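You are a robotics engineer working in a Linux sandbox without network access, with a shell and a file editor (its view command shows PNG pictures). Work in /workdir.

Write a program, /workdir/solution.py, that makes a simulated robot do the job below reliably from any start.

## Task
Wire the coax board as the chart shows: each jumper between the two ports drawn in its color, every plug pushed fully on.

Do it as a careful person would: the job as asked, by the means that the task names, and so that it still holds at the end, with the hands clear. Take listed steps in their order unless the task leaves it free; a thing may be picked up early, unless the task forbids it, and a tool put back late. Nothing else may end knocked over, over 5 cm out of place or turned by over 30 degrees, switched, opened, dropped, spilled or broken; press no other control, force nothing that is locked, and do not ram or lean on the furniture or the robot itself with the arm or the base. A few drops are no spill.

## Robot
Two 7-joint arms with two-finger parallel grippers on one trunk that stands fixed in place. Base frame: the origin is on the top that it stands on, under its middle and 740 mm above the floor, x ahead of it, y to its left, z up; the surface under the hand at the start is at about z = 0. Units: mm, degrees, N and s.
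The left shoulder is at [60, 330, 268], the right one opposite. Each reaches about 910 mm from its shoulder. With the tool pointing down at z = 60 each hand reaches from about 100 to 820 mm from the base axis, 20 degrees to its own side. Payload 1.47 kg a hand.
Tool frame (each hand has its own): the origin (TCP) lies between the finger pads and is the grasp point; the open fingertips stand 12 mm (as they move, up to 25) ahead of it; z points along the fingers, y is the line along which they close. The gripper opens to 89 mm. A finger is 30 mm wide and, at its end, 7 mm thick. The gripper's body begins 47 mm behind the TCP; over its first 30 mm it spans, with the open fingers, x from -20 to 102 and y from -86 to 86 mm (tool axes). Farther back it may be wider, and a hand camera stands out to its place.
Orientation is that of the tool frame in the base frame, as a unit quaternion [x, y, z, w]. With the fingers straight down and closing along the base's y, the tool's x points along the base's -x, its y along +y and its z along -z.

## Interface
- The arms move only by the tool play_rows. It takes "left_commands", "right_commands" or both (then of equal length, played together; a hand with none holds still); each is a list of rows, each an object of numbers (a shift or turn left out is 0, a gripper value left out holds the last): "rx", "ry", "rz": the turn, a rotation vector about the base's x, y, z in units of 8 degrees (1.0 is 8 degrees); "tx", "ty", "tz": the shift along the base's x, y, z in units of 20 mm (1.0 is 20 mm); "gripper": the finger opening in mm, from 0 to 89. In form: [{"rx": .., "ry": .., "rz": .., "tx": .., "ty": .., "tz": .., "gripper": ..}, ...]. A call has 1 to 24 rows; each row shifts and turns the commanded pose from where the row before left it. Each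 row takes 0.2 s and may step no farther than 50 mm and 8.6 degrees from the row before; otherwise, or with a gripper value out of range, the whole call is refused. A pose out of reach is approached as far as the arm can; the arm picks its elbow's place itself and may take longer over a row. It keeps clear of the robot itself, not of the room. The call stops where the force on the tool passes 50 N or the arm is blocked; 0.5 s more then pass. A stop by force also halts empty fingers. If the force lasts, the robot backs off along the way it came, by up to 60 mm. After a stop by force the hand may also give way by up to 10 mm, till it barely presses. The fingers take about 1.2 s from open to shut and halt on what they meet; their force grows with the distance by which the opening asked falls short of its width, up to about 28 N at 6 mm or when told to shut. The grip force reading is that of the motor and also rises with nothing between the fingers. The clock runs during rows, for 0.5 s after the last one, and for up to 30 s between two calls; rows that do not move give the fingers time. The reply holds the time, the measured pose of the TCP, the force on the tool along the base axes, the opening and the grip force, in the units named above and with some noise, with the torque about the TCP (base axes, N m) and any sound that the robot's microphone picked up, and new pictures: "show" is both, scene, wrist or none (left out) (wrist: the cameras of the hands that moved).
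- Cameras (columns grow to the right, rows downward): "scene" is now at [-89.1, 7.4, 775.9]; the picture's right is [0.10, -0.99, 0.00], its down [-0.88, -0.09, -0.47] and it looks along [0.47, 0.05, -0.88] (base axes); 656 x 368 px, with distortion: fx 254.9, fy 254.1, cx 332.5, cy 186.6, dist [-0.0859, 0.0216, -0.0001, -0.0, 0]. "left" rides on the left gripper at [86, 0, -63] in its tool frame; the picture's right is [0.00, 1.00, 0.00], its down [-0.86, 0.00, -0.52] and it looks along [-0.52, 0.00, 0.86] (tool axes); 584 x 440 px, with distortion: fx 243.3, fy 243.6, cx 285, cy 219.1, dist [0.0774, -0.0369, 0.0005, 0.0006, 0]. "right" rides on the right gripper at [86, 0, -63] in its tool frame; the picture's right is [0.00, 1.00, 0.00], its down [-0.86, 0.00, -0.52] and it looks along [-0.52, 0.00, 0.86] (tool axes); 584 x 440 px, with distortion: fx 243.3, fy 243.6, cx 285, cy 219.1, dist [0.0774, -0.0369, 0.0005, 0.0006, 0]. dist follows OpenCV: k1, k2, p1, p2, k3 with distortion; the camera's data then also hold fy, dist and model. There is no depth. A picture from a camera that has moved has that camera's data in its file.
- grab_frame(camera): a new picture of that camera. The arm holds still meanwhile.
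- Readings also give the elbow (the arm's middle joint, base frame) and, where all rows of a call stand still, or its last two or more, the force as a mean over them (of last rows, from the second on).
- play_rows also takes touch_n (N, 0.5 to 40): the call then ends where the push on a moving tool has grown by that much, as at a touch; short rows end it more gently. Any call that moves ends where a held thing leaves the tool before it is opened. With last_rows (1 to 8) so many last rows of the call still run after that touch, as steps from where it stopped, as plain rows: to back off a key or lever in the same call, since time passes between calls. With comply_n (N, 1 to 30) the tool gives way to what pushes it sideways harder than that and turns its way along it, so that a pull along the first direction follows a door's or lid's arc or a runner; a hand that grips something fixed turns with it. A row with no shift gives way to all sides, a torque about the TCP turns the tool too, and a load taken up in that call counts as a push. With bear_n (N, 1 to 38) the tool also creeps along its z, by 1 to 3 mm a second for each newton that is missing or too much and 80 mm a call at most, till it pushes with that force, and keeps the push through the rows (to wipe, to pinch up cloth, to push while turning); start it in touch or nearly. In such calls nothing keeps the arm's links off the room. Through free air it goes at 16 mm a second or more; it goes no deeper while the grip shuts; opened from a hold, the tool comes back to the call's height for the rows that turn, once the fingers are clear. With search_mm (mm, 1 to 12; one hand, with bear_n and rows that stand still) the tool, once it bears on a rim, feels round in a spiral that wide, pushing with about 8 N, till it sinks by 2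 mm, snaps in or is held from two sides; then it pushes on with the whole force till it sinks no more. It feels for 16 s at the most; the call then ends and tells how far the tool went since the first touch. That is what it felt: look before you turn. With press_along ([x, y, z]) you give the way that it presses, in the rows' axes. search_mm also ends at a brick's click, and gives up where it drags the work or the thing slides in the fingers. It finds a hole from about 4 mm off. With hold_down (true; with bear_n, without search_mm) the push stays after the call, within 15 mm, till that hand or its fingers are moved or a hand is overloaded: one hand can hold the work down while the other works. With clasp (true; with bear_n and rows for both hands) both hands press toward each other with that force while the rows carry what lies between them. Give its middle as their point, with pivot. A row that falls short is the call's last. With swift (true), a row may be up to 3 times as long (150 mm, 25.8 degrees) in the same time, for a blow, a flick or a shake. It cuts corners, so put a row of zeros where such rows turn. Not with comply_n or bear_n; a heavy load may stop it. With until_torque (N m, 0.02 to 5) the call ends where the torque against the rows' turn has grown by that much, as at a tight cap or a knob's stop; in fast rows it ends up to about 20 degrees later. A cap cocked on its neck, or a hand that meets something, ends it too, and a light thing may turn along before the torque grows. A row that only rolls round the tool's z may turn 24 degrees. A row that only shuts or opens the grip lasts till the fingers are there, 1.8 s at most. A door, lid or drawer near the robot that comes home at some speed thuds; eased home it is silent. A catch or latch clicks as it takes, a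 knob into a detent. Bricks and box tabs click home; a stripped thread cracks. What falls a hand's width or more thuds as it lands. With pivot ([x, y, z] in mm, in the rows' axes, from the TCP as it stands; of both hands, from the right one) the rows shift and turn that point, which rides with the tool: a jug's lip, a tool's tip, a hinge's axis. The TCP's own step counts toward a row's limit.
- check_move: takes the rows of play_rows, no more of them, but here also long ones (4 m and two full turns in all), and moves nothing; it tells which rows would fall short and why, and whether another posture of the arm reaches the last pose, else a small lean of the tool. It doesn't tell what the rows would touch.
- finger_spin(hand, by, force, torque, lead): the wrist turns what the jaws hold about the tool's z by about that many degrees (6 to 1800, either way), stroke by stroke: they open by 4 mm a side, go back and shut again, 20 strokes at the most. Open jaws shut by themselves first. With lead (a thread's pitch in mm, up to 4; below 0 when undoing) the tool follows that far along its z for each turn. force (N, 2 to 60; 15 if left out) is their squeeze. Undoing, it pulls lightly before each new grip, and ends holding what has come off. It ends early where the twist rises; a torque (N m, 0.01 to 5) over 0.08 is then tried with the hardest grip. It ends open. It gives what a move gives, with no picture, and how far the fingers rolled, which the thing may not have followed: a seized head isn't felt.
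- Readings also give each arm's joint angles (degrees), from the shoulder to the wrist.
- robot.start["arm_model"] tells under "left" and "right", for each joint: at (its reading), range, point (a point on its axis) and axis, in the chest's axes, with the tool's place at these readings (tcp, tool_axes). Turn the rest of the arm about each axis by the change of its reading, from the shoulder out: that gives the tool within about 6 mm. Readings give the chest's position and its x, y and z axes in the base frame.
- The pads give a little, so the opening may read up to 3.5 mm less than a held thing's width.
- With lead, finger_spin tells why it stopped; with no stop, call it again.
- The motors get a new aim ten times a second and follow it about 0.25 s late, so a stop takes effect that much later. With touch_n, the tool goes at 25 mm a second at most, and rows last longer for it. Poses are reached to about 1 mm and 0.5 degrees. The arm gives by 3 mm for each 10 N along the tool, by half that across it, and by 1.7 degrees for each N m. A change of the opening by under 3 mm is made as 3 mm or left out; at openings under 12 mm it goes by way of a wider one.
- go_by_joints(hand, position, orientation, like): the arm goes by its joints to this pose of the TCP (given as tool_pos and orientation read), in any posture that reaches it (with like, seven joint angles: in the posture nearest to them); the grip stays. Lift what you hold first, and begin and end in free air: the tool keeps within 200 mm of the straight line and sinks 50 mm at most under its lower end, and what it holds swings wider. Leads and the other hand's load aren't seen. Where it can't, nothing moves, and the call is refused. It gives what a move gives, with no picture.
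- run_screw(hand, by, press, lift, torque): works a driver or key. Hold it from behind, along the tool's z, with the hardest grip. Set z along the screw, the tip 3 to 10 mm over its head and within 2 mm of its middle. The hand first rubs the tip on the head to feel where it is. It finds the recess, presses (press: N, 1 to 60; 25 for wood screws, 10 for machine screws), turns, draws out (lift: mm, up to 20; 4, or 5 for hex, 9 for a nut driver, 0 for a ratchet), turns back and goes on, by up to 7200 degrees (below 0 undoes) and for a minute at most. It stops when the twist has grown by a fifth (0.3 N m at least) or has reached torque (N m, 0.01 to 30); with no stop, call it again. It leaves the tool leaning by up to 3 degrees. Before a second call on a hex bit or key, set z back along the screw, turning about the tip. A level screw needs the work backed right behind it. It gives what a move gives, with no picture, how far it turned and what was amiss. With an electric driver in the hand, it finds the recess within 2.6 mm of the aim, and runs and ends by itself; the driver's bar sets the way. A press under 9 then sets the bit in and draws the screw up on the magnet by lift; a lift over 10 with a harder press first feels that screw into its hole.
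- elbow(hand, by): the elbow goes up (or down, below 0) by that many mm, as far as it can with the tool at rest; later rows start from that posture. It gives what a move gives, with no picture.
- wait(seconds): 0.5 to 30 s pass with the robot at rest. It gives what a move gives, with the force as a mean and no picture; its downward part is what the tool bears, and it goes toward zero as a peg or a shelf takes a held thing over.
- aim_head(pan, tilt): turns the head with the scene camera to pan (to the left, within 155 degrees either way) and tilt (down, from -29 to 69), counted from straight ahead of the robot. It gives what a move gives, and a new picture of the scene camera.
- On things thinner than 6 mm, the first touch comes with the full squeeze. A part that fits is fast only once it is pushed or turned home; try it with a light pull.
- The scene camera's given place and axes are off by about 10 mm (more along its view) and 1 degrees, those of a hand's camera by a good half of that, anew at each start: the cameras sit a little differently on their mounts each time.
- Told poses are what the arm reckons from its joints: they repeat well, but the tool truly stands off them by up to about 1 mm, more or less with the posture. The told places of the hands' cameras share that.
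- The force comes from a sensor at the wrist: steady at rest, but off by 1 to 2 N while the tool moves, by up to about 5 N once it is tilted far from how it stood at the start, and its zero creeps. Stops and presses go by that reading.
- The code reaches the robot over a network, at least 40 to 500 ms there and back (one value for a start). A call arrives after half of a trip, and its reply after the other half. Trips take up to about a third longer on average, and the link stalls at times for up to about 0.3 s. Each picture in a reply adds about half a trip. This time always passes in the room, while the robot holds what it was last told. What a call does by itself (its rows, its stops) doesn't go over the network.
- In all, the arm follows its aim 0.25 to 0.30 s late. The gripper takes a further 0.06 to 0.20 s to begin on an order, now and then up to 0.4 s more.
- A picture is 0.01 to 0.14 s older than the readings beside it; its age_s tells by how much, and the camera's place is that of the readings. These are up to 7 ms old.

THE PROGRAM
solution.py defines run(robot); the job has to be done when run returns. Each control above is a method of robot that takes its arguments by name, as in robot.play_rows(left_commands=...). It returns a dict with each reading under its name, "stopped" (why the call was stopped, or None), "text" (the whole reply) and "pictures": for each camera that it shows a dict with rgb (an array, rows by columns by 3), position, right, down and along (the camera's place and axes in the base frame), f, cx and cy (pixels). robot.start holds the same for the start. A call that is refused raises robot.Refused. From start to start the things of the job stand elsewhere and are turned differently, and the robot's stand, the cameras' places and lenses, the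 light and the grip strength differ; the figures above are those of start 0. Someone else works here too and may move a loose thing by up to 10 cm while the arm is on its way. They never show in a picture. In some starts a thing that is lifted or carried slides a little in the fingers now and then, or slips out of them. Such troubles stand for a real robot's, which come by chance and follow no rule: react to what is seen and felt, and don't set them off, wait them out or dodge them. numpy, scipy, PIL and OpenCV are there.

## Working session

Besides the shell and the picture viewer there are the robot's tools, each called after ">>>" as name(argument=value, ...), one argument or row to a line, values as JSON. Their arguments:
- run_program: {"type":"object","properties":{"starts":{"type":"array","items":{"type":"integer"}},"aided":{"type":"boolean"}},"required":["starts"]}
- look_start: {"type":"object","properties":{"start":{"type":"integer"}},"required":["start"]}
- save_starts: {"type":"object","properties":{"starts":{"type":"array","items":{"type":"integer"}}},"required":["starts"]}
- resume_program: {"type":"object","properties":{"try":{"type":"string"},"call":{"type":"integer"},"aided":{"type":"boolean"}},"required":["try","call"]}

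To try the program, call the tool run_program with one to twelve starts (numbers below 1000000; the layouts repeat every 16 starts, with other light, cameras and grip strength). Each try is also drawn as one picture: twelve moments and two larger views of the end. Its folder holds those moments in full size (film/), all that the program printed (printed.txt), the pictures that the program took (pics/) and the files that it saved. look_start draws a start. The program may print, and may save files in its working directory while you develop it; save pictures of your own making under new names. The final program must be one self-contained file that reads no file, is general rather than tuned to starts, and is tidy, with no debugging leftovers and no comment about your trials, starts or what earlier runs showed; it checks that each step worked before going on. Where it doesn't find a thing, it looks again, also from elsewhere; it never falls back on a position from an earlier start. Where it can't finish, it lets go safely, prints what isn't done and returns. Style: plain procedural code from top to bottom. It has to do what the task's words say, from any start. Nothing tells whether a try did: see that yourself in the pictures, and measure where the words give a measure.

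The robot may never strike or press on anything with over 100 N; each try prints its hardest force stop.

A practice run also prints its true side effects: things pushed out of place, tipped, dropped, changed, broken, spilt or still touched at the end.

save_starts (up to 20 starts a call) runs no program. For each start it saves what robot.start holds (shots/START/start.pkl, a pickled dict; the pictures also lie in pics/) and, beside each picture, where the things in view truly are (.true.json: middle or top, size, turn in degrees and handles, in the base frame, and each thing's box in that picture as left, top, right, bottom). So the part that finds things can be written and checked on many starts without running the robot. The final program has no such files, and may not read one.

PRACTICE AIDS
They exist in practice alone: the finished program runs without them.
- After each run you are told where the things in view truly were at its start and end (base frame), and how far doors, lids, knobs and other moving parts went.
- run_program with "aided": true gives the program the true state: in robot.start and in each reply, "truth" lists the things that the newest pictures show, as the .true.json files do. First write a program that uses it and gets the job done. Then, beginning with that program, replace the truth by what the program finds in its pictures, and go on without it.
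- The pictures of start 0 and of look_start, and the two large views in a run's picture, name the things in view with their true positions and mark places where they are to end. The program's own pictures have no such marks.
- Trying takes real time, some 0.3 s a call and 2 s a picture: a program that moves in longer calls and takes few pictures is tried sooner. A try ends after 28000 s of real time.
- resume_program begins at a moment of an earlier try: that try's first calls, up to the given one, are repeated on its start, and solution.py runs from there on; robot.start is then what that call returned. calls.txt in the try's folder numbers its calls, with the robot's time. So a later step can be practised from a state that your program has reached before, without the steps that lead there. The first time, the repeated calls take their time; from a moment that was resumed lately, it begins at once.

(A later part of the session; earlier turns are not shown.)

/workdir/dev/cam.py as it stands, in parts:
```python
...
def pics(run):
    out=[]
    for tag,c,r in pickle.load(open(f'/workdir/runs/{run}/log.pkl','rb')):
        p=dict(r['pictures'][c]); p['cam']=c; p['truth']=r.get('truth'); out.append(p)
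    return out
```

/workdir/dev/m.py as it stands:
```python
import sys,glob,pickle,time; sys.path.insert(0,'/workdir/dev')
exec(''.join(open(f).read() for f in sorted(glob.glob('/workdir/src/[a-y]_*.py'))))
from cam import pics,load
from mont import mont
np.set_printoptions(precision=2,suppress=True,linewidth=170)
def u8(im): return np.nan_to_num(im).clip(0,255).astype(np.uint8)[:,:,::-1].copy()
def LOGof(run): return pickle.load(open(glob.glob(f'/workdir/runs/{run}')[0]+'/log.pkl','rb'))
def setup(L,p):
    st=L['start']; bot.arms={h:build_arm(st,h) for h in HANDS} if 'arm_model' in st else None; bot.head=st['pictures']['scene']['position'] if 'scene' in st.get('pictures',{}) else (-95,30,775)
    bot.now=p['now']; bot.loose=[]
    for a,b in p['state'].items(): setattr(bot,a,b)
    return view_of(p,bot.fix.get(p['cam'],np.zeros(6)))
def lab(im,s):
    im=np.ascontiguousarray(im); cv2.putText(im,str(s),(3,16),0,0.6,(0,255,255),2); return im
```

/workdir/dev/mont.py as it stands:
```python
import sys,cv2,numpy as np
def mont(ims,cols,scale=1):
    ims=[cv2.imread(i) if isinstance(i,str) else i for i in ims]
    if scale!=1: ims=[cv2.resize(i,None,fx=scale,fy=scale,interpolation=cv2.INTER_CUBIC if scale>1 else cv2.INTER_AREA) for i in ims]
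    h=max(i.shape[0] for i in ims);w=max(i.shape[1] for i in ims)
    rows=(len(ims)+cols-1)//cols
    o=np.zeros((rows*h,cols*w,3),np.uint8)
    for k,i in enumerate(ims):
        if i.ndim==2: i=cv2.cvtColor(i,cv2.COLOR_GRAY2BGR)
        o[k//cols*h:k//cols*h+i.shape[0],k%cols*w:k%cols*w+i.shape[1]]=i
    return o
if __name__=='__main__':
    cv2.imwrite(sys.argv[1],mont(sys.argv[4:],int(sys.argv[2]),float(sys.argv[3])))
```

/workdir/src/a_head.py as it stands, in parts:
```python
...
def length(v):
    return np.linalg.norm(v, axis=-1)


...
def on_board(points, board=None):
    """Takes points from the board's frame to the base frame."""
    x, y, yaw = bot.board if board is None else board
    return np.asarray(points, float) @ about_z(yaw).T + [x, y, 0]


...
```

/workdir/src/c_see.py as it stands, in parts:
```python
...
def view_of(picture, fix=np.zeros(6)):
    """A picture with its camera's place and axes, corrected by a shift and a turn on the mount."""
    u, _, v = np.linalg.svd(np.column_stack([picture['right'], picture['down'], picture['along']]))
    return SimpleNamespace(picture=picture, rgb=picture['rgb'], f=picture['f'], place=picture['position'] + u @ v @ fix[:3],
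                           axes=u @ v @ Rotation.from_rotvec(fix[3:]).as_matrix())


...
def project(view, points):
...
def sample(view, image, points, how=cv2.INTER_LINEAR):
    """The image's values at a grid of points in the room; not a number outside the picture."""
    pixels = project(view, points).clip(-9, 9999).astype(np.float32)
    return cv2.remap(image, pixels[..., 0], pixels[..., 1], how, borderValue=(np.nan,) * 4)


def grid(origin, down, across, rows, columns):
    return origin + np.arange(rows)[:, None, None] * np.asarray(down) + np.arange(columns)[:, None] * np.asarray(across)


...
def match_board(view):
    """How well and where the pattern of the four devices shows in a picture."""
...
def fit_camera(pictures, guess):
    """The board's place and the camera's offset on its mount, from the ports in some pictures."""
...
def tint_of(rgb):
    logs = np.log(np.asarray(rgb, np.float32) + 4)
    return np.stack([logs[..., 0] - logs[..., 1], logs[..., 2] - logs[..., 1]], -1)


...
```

View /workdir/dev/a.png

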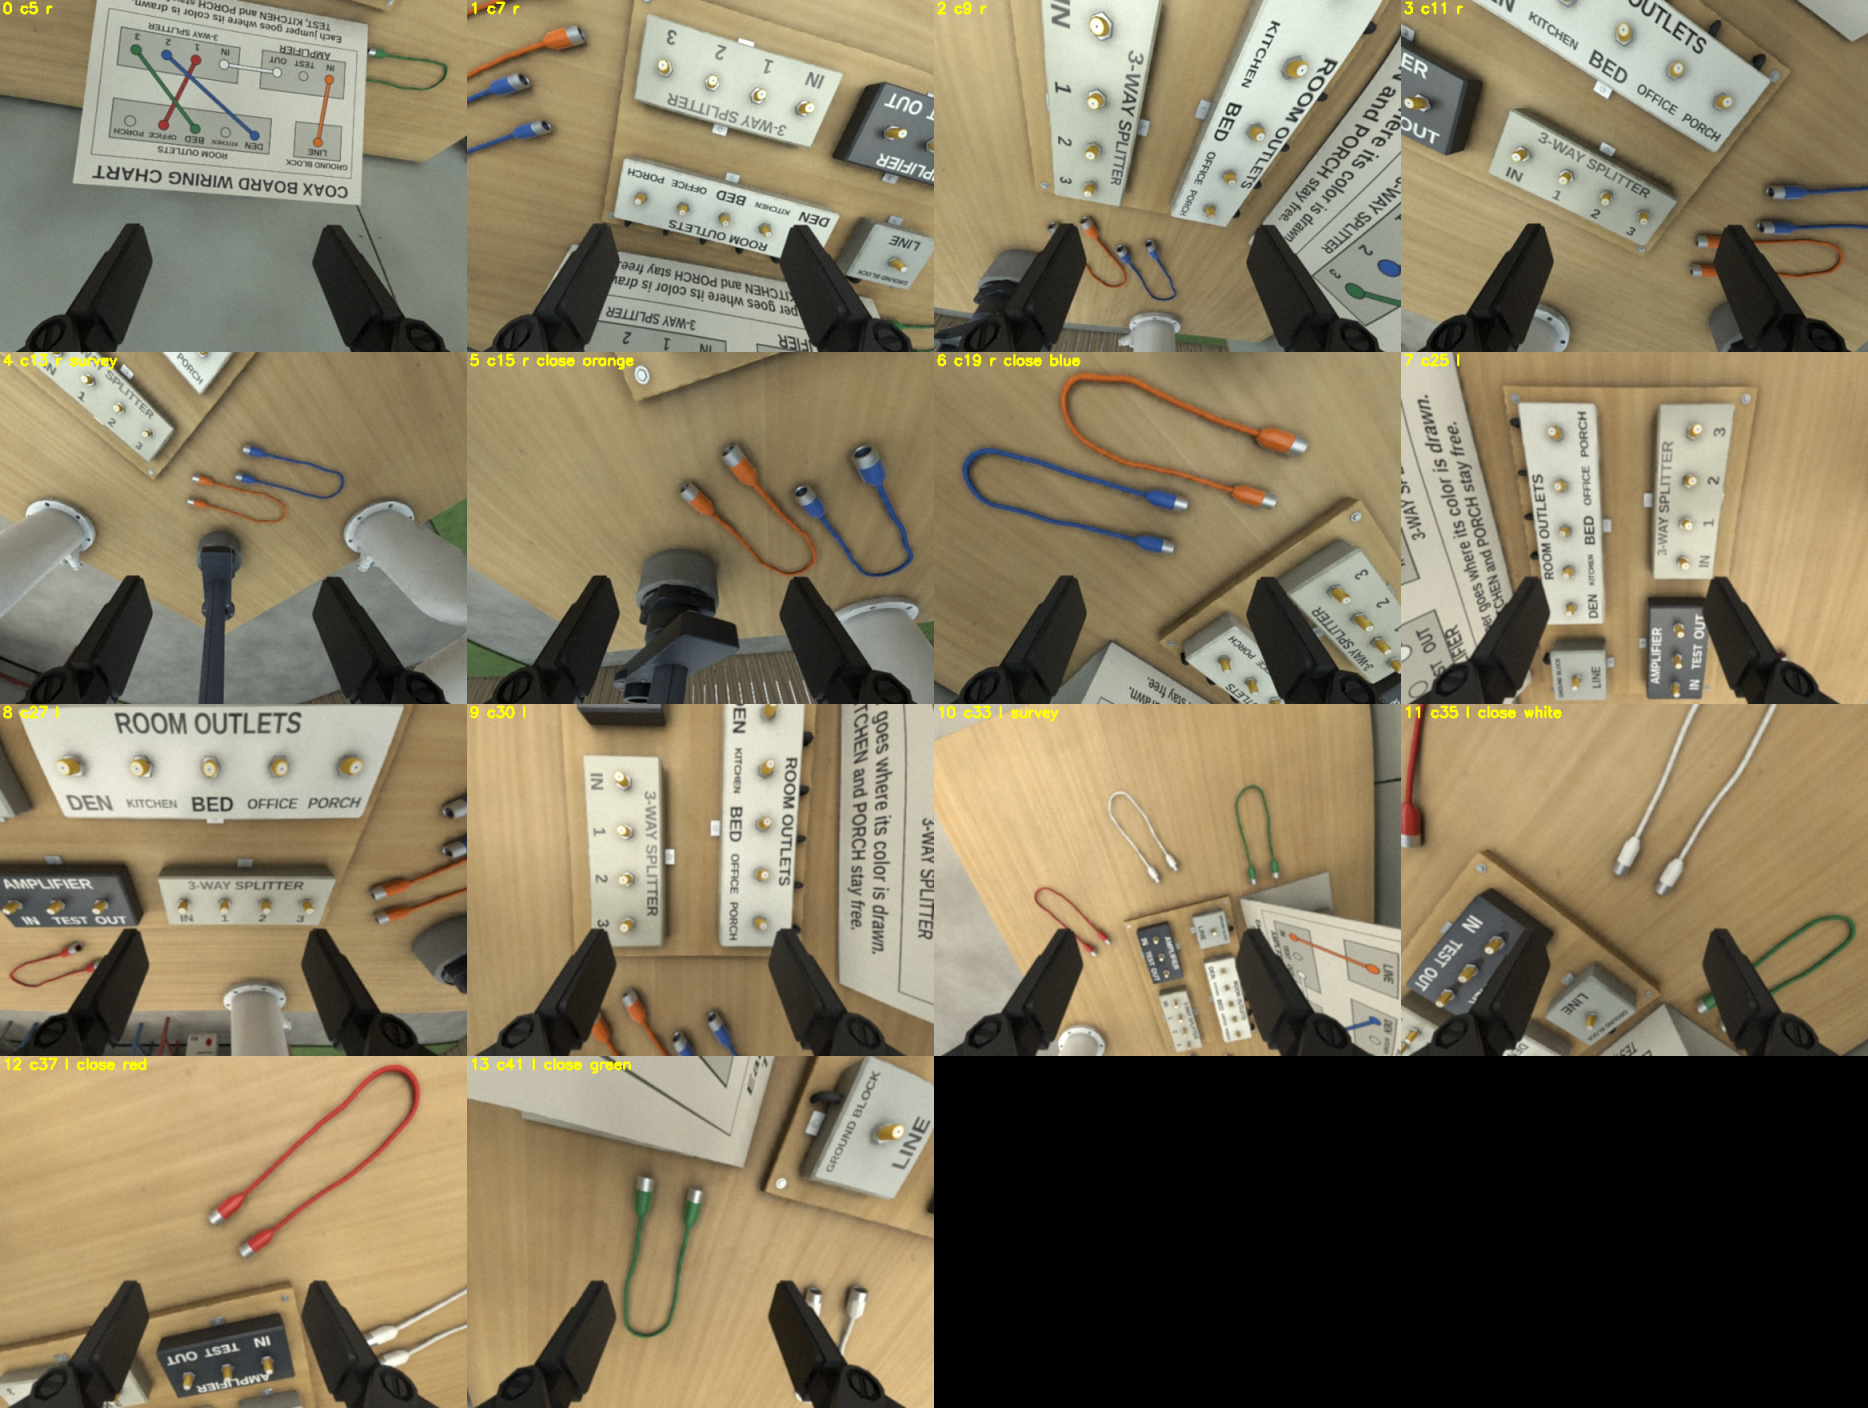

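```bash
cd /workdir && cat > dev/t7.py <<'EOF'
from m import *
rows={}
def add(v,truth,white,key):
    for t in truth or []:
        if 'plug' not in t['name']: continue
        c=np.array(t['centre'],float)+[0,0,4]; d=length(c-v.place)
        if d>450: continue
        u=project(v,c); i,j=int(round(u[1])),int(round(u[0]))
        if not(20<i<270 and 20<j<560): continue
        r=max(1,int(3*v.f/d)); R=int(25*v.f/d)
        b=np.median(v.rgb[i-r:i+r+1,j-r:j+r+1].reshape(-1,3),0); w=np.median(v.rgb[max(i-R,0):i+R,max(j-R,0):j+R].reshape(-1,3),0)
        rows.setdefault(t['name'].split()[0],[]).append(np.r_[tint_of(b),tint_of(b)-white,tint_of(b)-tint_of(w),np.log(b.sum()/w.sum())])
        rows.setdefault('wood',[]).append(np.r_[tint_of(w),tint_of(w)-white,0,0,0])
def whiteof(v,b):
    pts=on_board(grid(np.array([32,-170,37.]),(4,0,0),(0,4,0),15,55),b)
    S=sample(v,v.rgb.astype(np.float32),pts).reshape(-1,3); S=S[np.isfinite(S[:,0])]; S=S[S.sum(1)>np.percentile(S.sum(1),50)]
    return np.median(tint_of(S),0),np.median(S,0)
for s in (0,3,5,6,8,10):
    P=pics(f'009_start{s}')
    for cam,k0 in (('left',8),('right',3)):
        g,n=fit_camera([p for p in P if p['cam']==cam],np.r_[match_board(view_of(P[k0]))[1],np.zeros(6)])
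        W=[whiteof(view_of(P[k],g[3:]),g[:3]) for k in (k0,k0+1,k0+2)]; print(s,cam,*[w[0] for w in W],*[w[1] for w in W])
        for p in P:
            if p['cam']==cam: add(view_of(p,g[3:]),p['truth'],W[0][0],s)
for k,r in rows.items(): print(k,len(r)); print(np.percentile(r,[5,25,50,75,95],axis=0))
EOF
python3 dev/t7.py
```

```text
0 left [-0.   -0.08] [-0.   -0.08] [-0.   -0.08] [228.1  228.4  210.77] [222.49 222.9  205.92] [224.64 225.13 207.61]
0 right [-0.05 -0.05] [-0.05 -0.05] [-0.05 -0.05] [187.18 196.86 186.85] [207.22 218.17 206.89] [201.   211.37 200.13]
3 left [-0.02 -0.02] [-0.02 -0.02] [-0.02 -0.01] [197.97 201.67 197.66] [203.88 208.15 203.81] [225.43 230.09 227.  ]
3 right [-0.01 -0.01] [-0.02 -0.01] [-0.02 -0.01] [209.13 212.33 209.48] [212.94 216.41 213.8 ] [227.56 231.06 228.41]
5 left [ 0.04 -0.08] [ 0.04 -0.08] [ 0.03 -0.07] [190.71 183.75 169.95] [176.2  170.02 157.34] [181.55 174.99 162.62]
5 right [ 0.01 -0.06] [ 0.01 -0.05] [ 0.01 -0.05] [136.67 134.91 127.08] [148.57 147.4  139.21] [159.03 157.36 149.  ]
6 left [-0.01 -0.03] [-0.01 -0.03] [-0.01 -0.02] [172.03 173.02 168.39] [165.38 166.43 161.9 ] [170.33 171.82 167.55]
6 right [-0.03 -0.03] [-0.03 -0.03] [-0.03 -0.03] [181.02 186.52 180.31] [200.44 206.43 200.04] [199.34 205.5  199.12]
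8 left [ 0.06 -0.09] [ 0.06 -0.09] [ 0.06 -0.09] [190.34 178.15 161.54] [183.65 172.55 156.85] [191.31 179.42 163.82]
8 right [ 0.03 -0.08] [ 0.03 -0.08] [ 0.03 -0.08] [187.49 181.53 166.5 ] [189.01 184.28 169.81] [187.11 182.14 168.14]
10 left [-0.   -0.03] [-0.01 -0.03] [-0.01 -0.02] [211.86 212.87 206.72] [201.1  202.62 196.77] [212.3  213.92 208.45]
10 right [-0.07 -0.01] [-0.07 -0.01] [-0.07 -0.01] [194.57 208.24 206.79] [194.35 208.26 206.82] [193.03 207.15 206.05]
red 27
[[ 0.32 -0.14  0.31 -0.05  0.07  0.1  -0.24]
 [ 0.79 -0.1   0.8  -0.03  0.52  0.18 -0.18]
 [ 0.89 -0.08  0.86 -0.01  0.6   0.2  -0.15]
 [ 0.95 -0.03  0.95 -0.    0.64  0.22 -0.07]
 [ 1.   -0.02  1.02  0.03  0.74  0.25  0.22]]
wood 104
[[-0.02 -0.36 -0.01 -0.32  0.    0.    0.  ]
 [ 0.11 -0.32  0.12 -0.25  0.    0.    0.  ]
 [ 0.17 -0.26  0.15 -0.22  0.    0.    0.  ]
 [ 0.22 -0.18  0.21 -0.12  0.    0.    0.  ]
 [ 0.37 -0.02  0.37  0.    0.    0.    0.  ]]
blue 33
[[-0.44  0.44 -0.42  0.52 -0.56  0.43 -0.16]
 [-0.41  0.49 -0.4   0.54 -0.54  0.55 -0.08]
 [-0.38  0.51 -0.38  0.54 -0.51  0.64 -0.05]
 [-0.36  0.52 -0.36  0.56 -0.48  0.69  0.02]
 [-0.29  0.54 -0.31  0.59 -0.39  0.74  0.07]]
white 27
[[-0.04 -0.08 -0.01  0.01 -0.18  0.2   0.41]
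 [-0.01 -0.07 -0.    0.02 -0.17  0.25  0.51]
 [ 0.   -0.03  0.    0.02 -0.16  0.26  0.54]
 [ 0.05 -0.01  0.01  0.02 -0.14  0.27  0.59]
 [ 0.07  0.    0.01  0.03 -0.11  0.29  0.65]]
green 12
[[-0.65 -0.48 -0.64 -0.43 -0.65 -0.11 -0.24]
 [-0.53 -0.47 -0.57 -0.39 -0.59 -0.09 -0.19]
 [-0.49 -0.44 -0.53 -0.37 -0.52 -0.07 -0.15]
 [-0.47 -0.38 -0.46 -0.34 -0.45 -0.05 -0.05]
 [-0.42 -0.33 -0.44 -0.31 -0.23  0.01  0.07]]
orange 5
[[ 0.46 -0.6   0.47 -0.58  0.24 -0.31 -0.8 ]
 [ 0.53 -0.6   0.6  -0.57  0.27 -0.3   0.05]
 [ 0.59 -0.58  0.6  -0.55  0.27 -0.23  0.06]
 [ 0.61 -0.52  0.61 -0.51  0.33 -0.22  0.14]
 [ 0.61 -0.31  0.62 -0.28  0.34 -0.05  0.14]]
```

```bash
cd /workdir && cat > dev/t8.py <<'EOF'
from m import *
ims=[]
for run,k,col in (('012_start0',12,'red'),('012_start0',6,'blue'),('012_start0',11,'white'),('012_start13',-2,'red'),('012_start13',-1,'green'),('012_start13',-3,'white')):
    L=LOGof(run); p=L['pics'][k]; v=setup(L,p)
    T=[np.array(t['centre'],float) for t in p['truth'] if t['name']==col+' coax plug']; c=min(T,key=lambda c:length(c-v.place)); c[2]=7.5
    im=u8(sample(v,v.rgb.astype(np.float32),grid(c-[30,30,0],(.1,0,0),(0,.1,0),600,600),cv2.INTER_CUBIC))
    for r in (50,100,150,200,250): cv2.circle(im,(300,300),r,(0,0,0),1)
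    ims.append(lab(im,np.round(v.place-c)))
cv2.imwrite('dev/a.png',mont(ims,3))
EOF
python3 dev/t8.py
```

```text
(no output)
```

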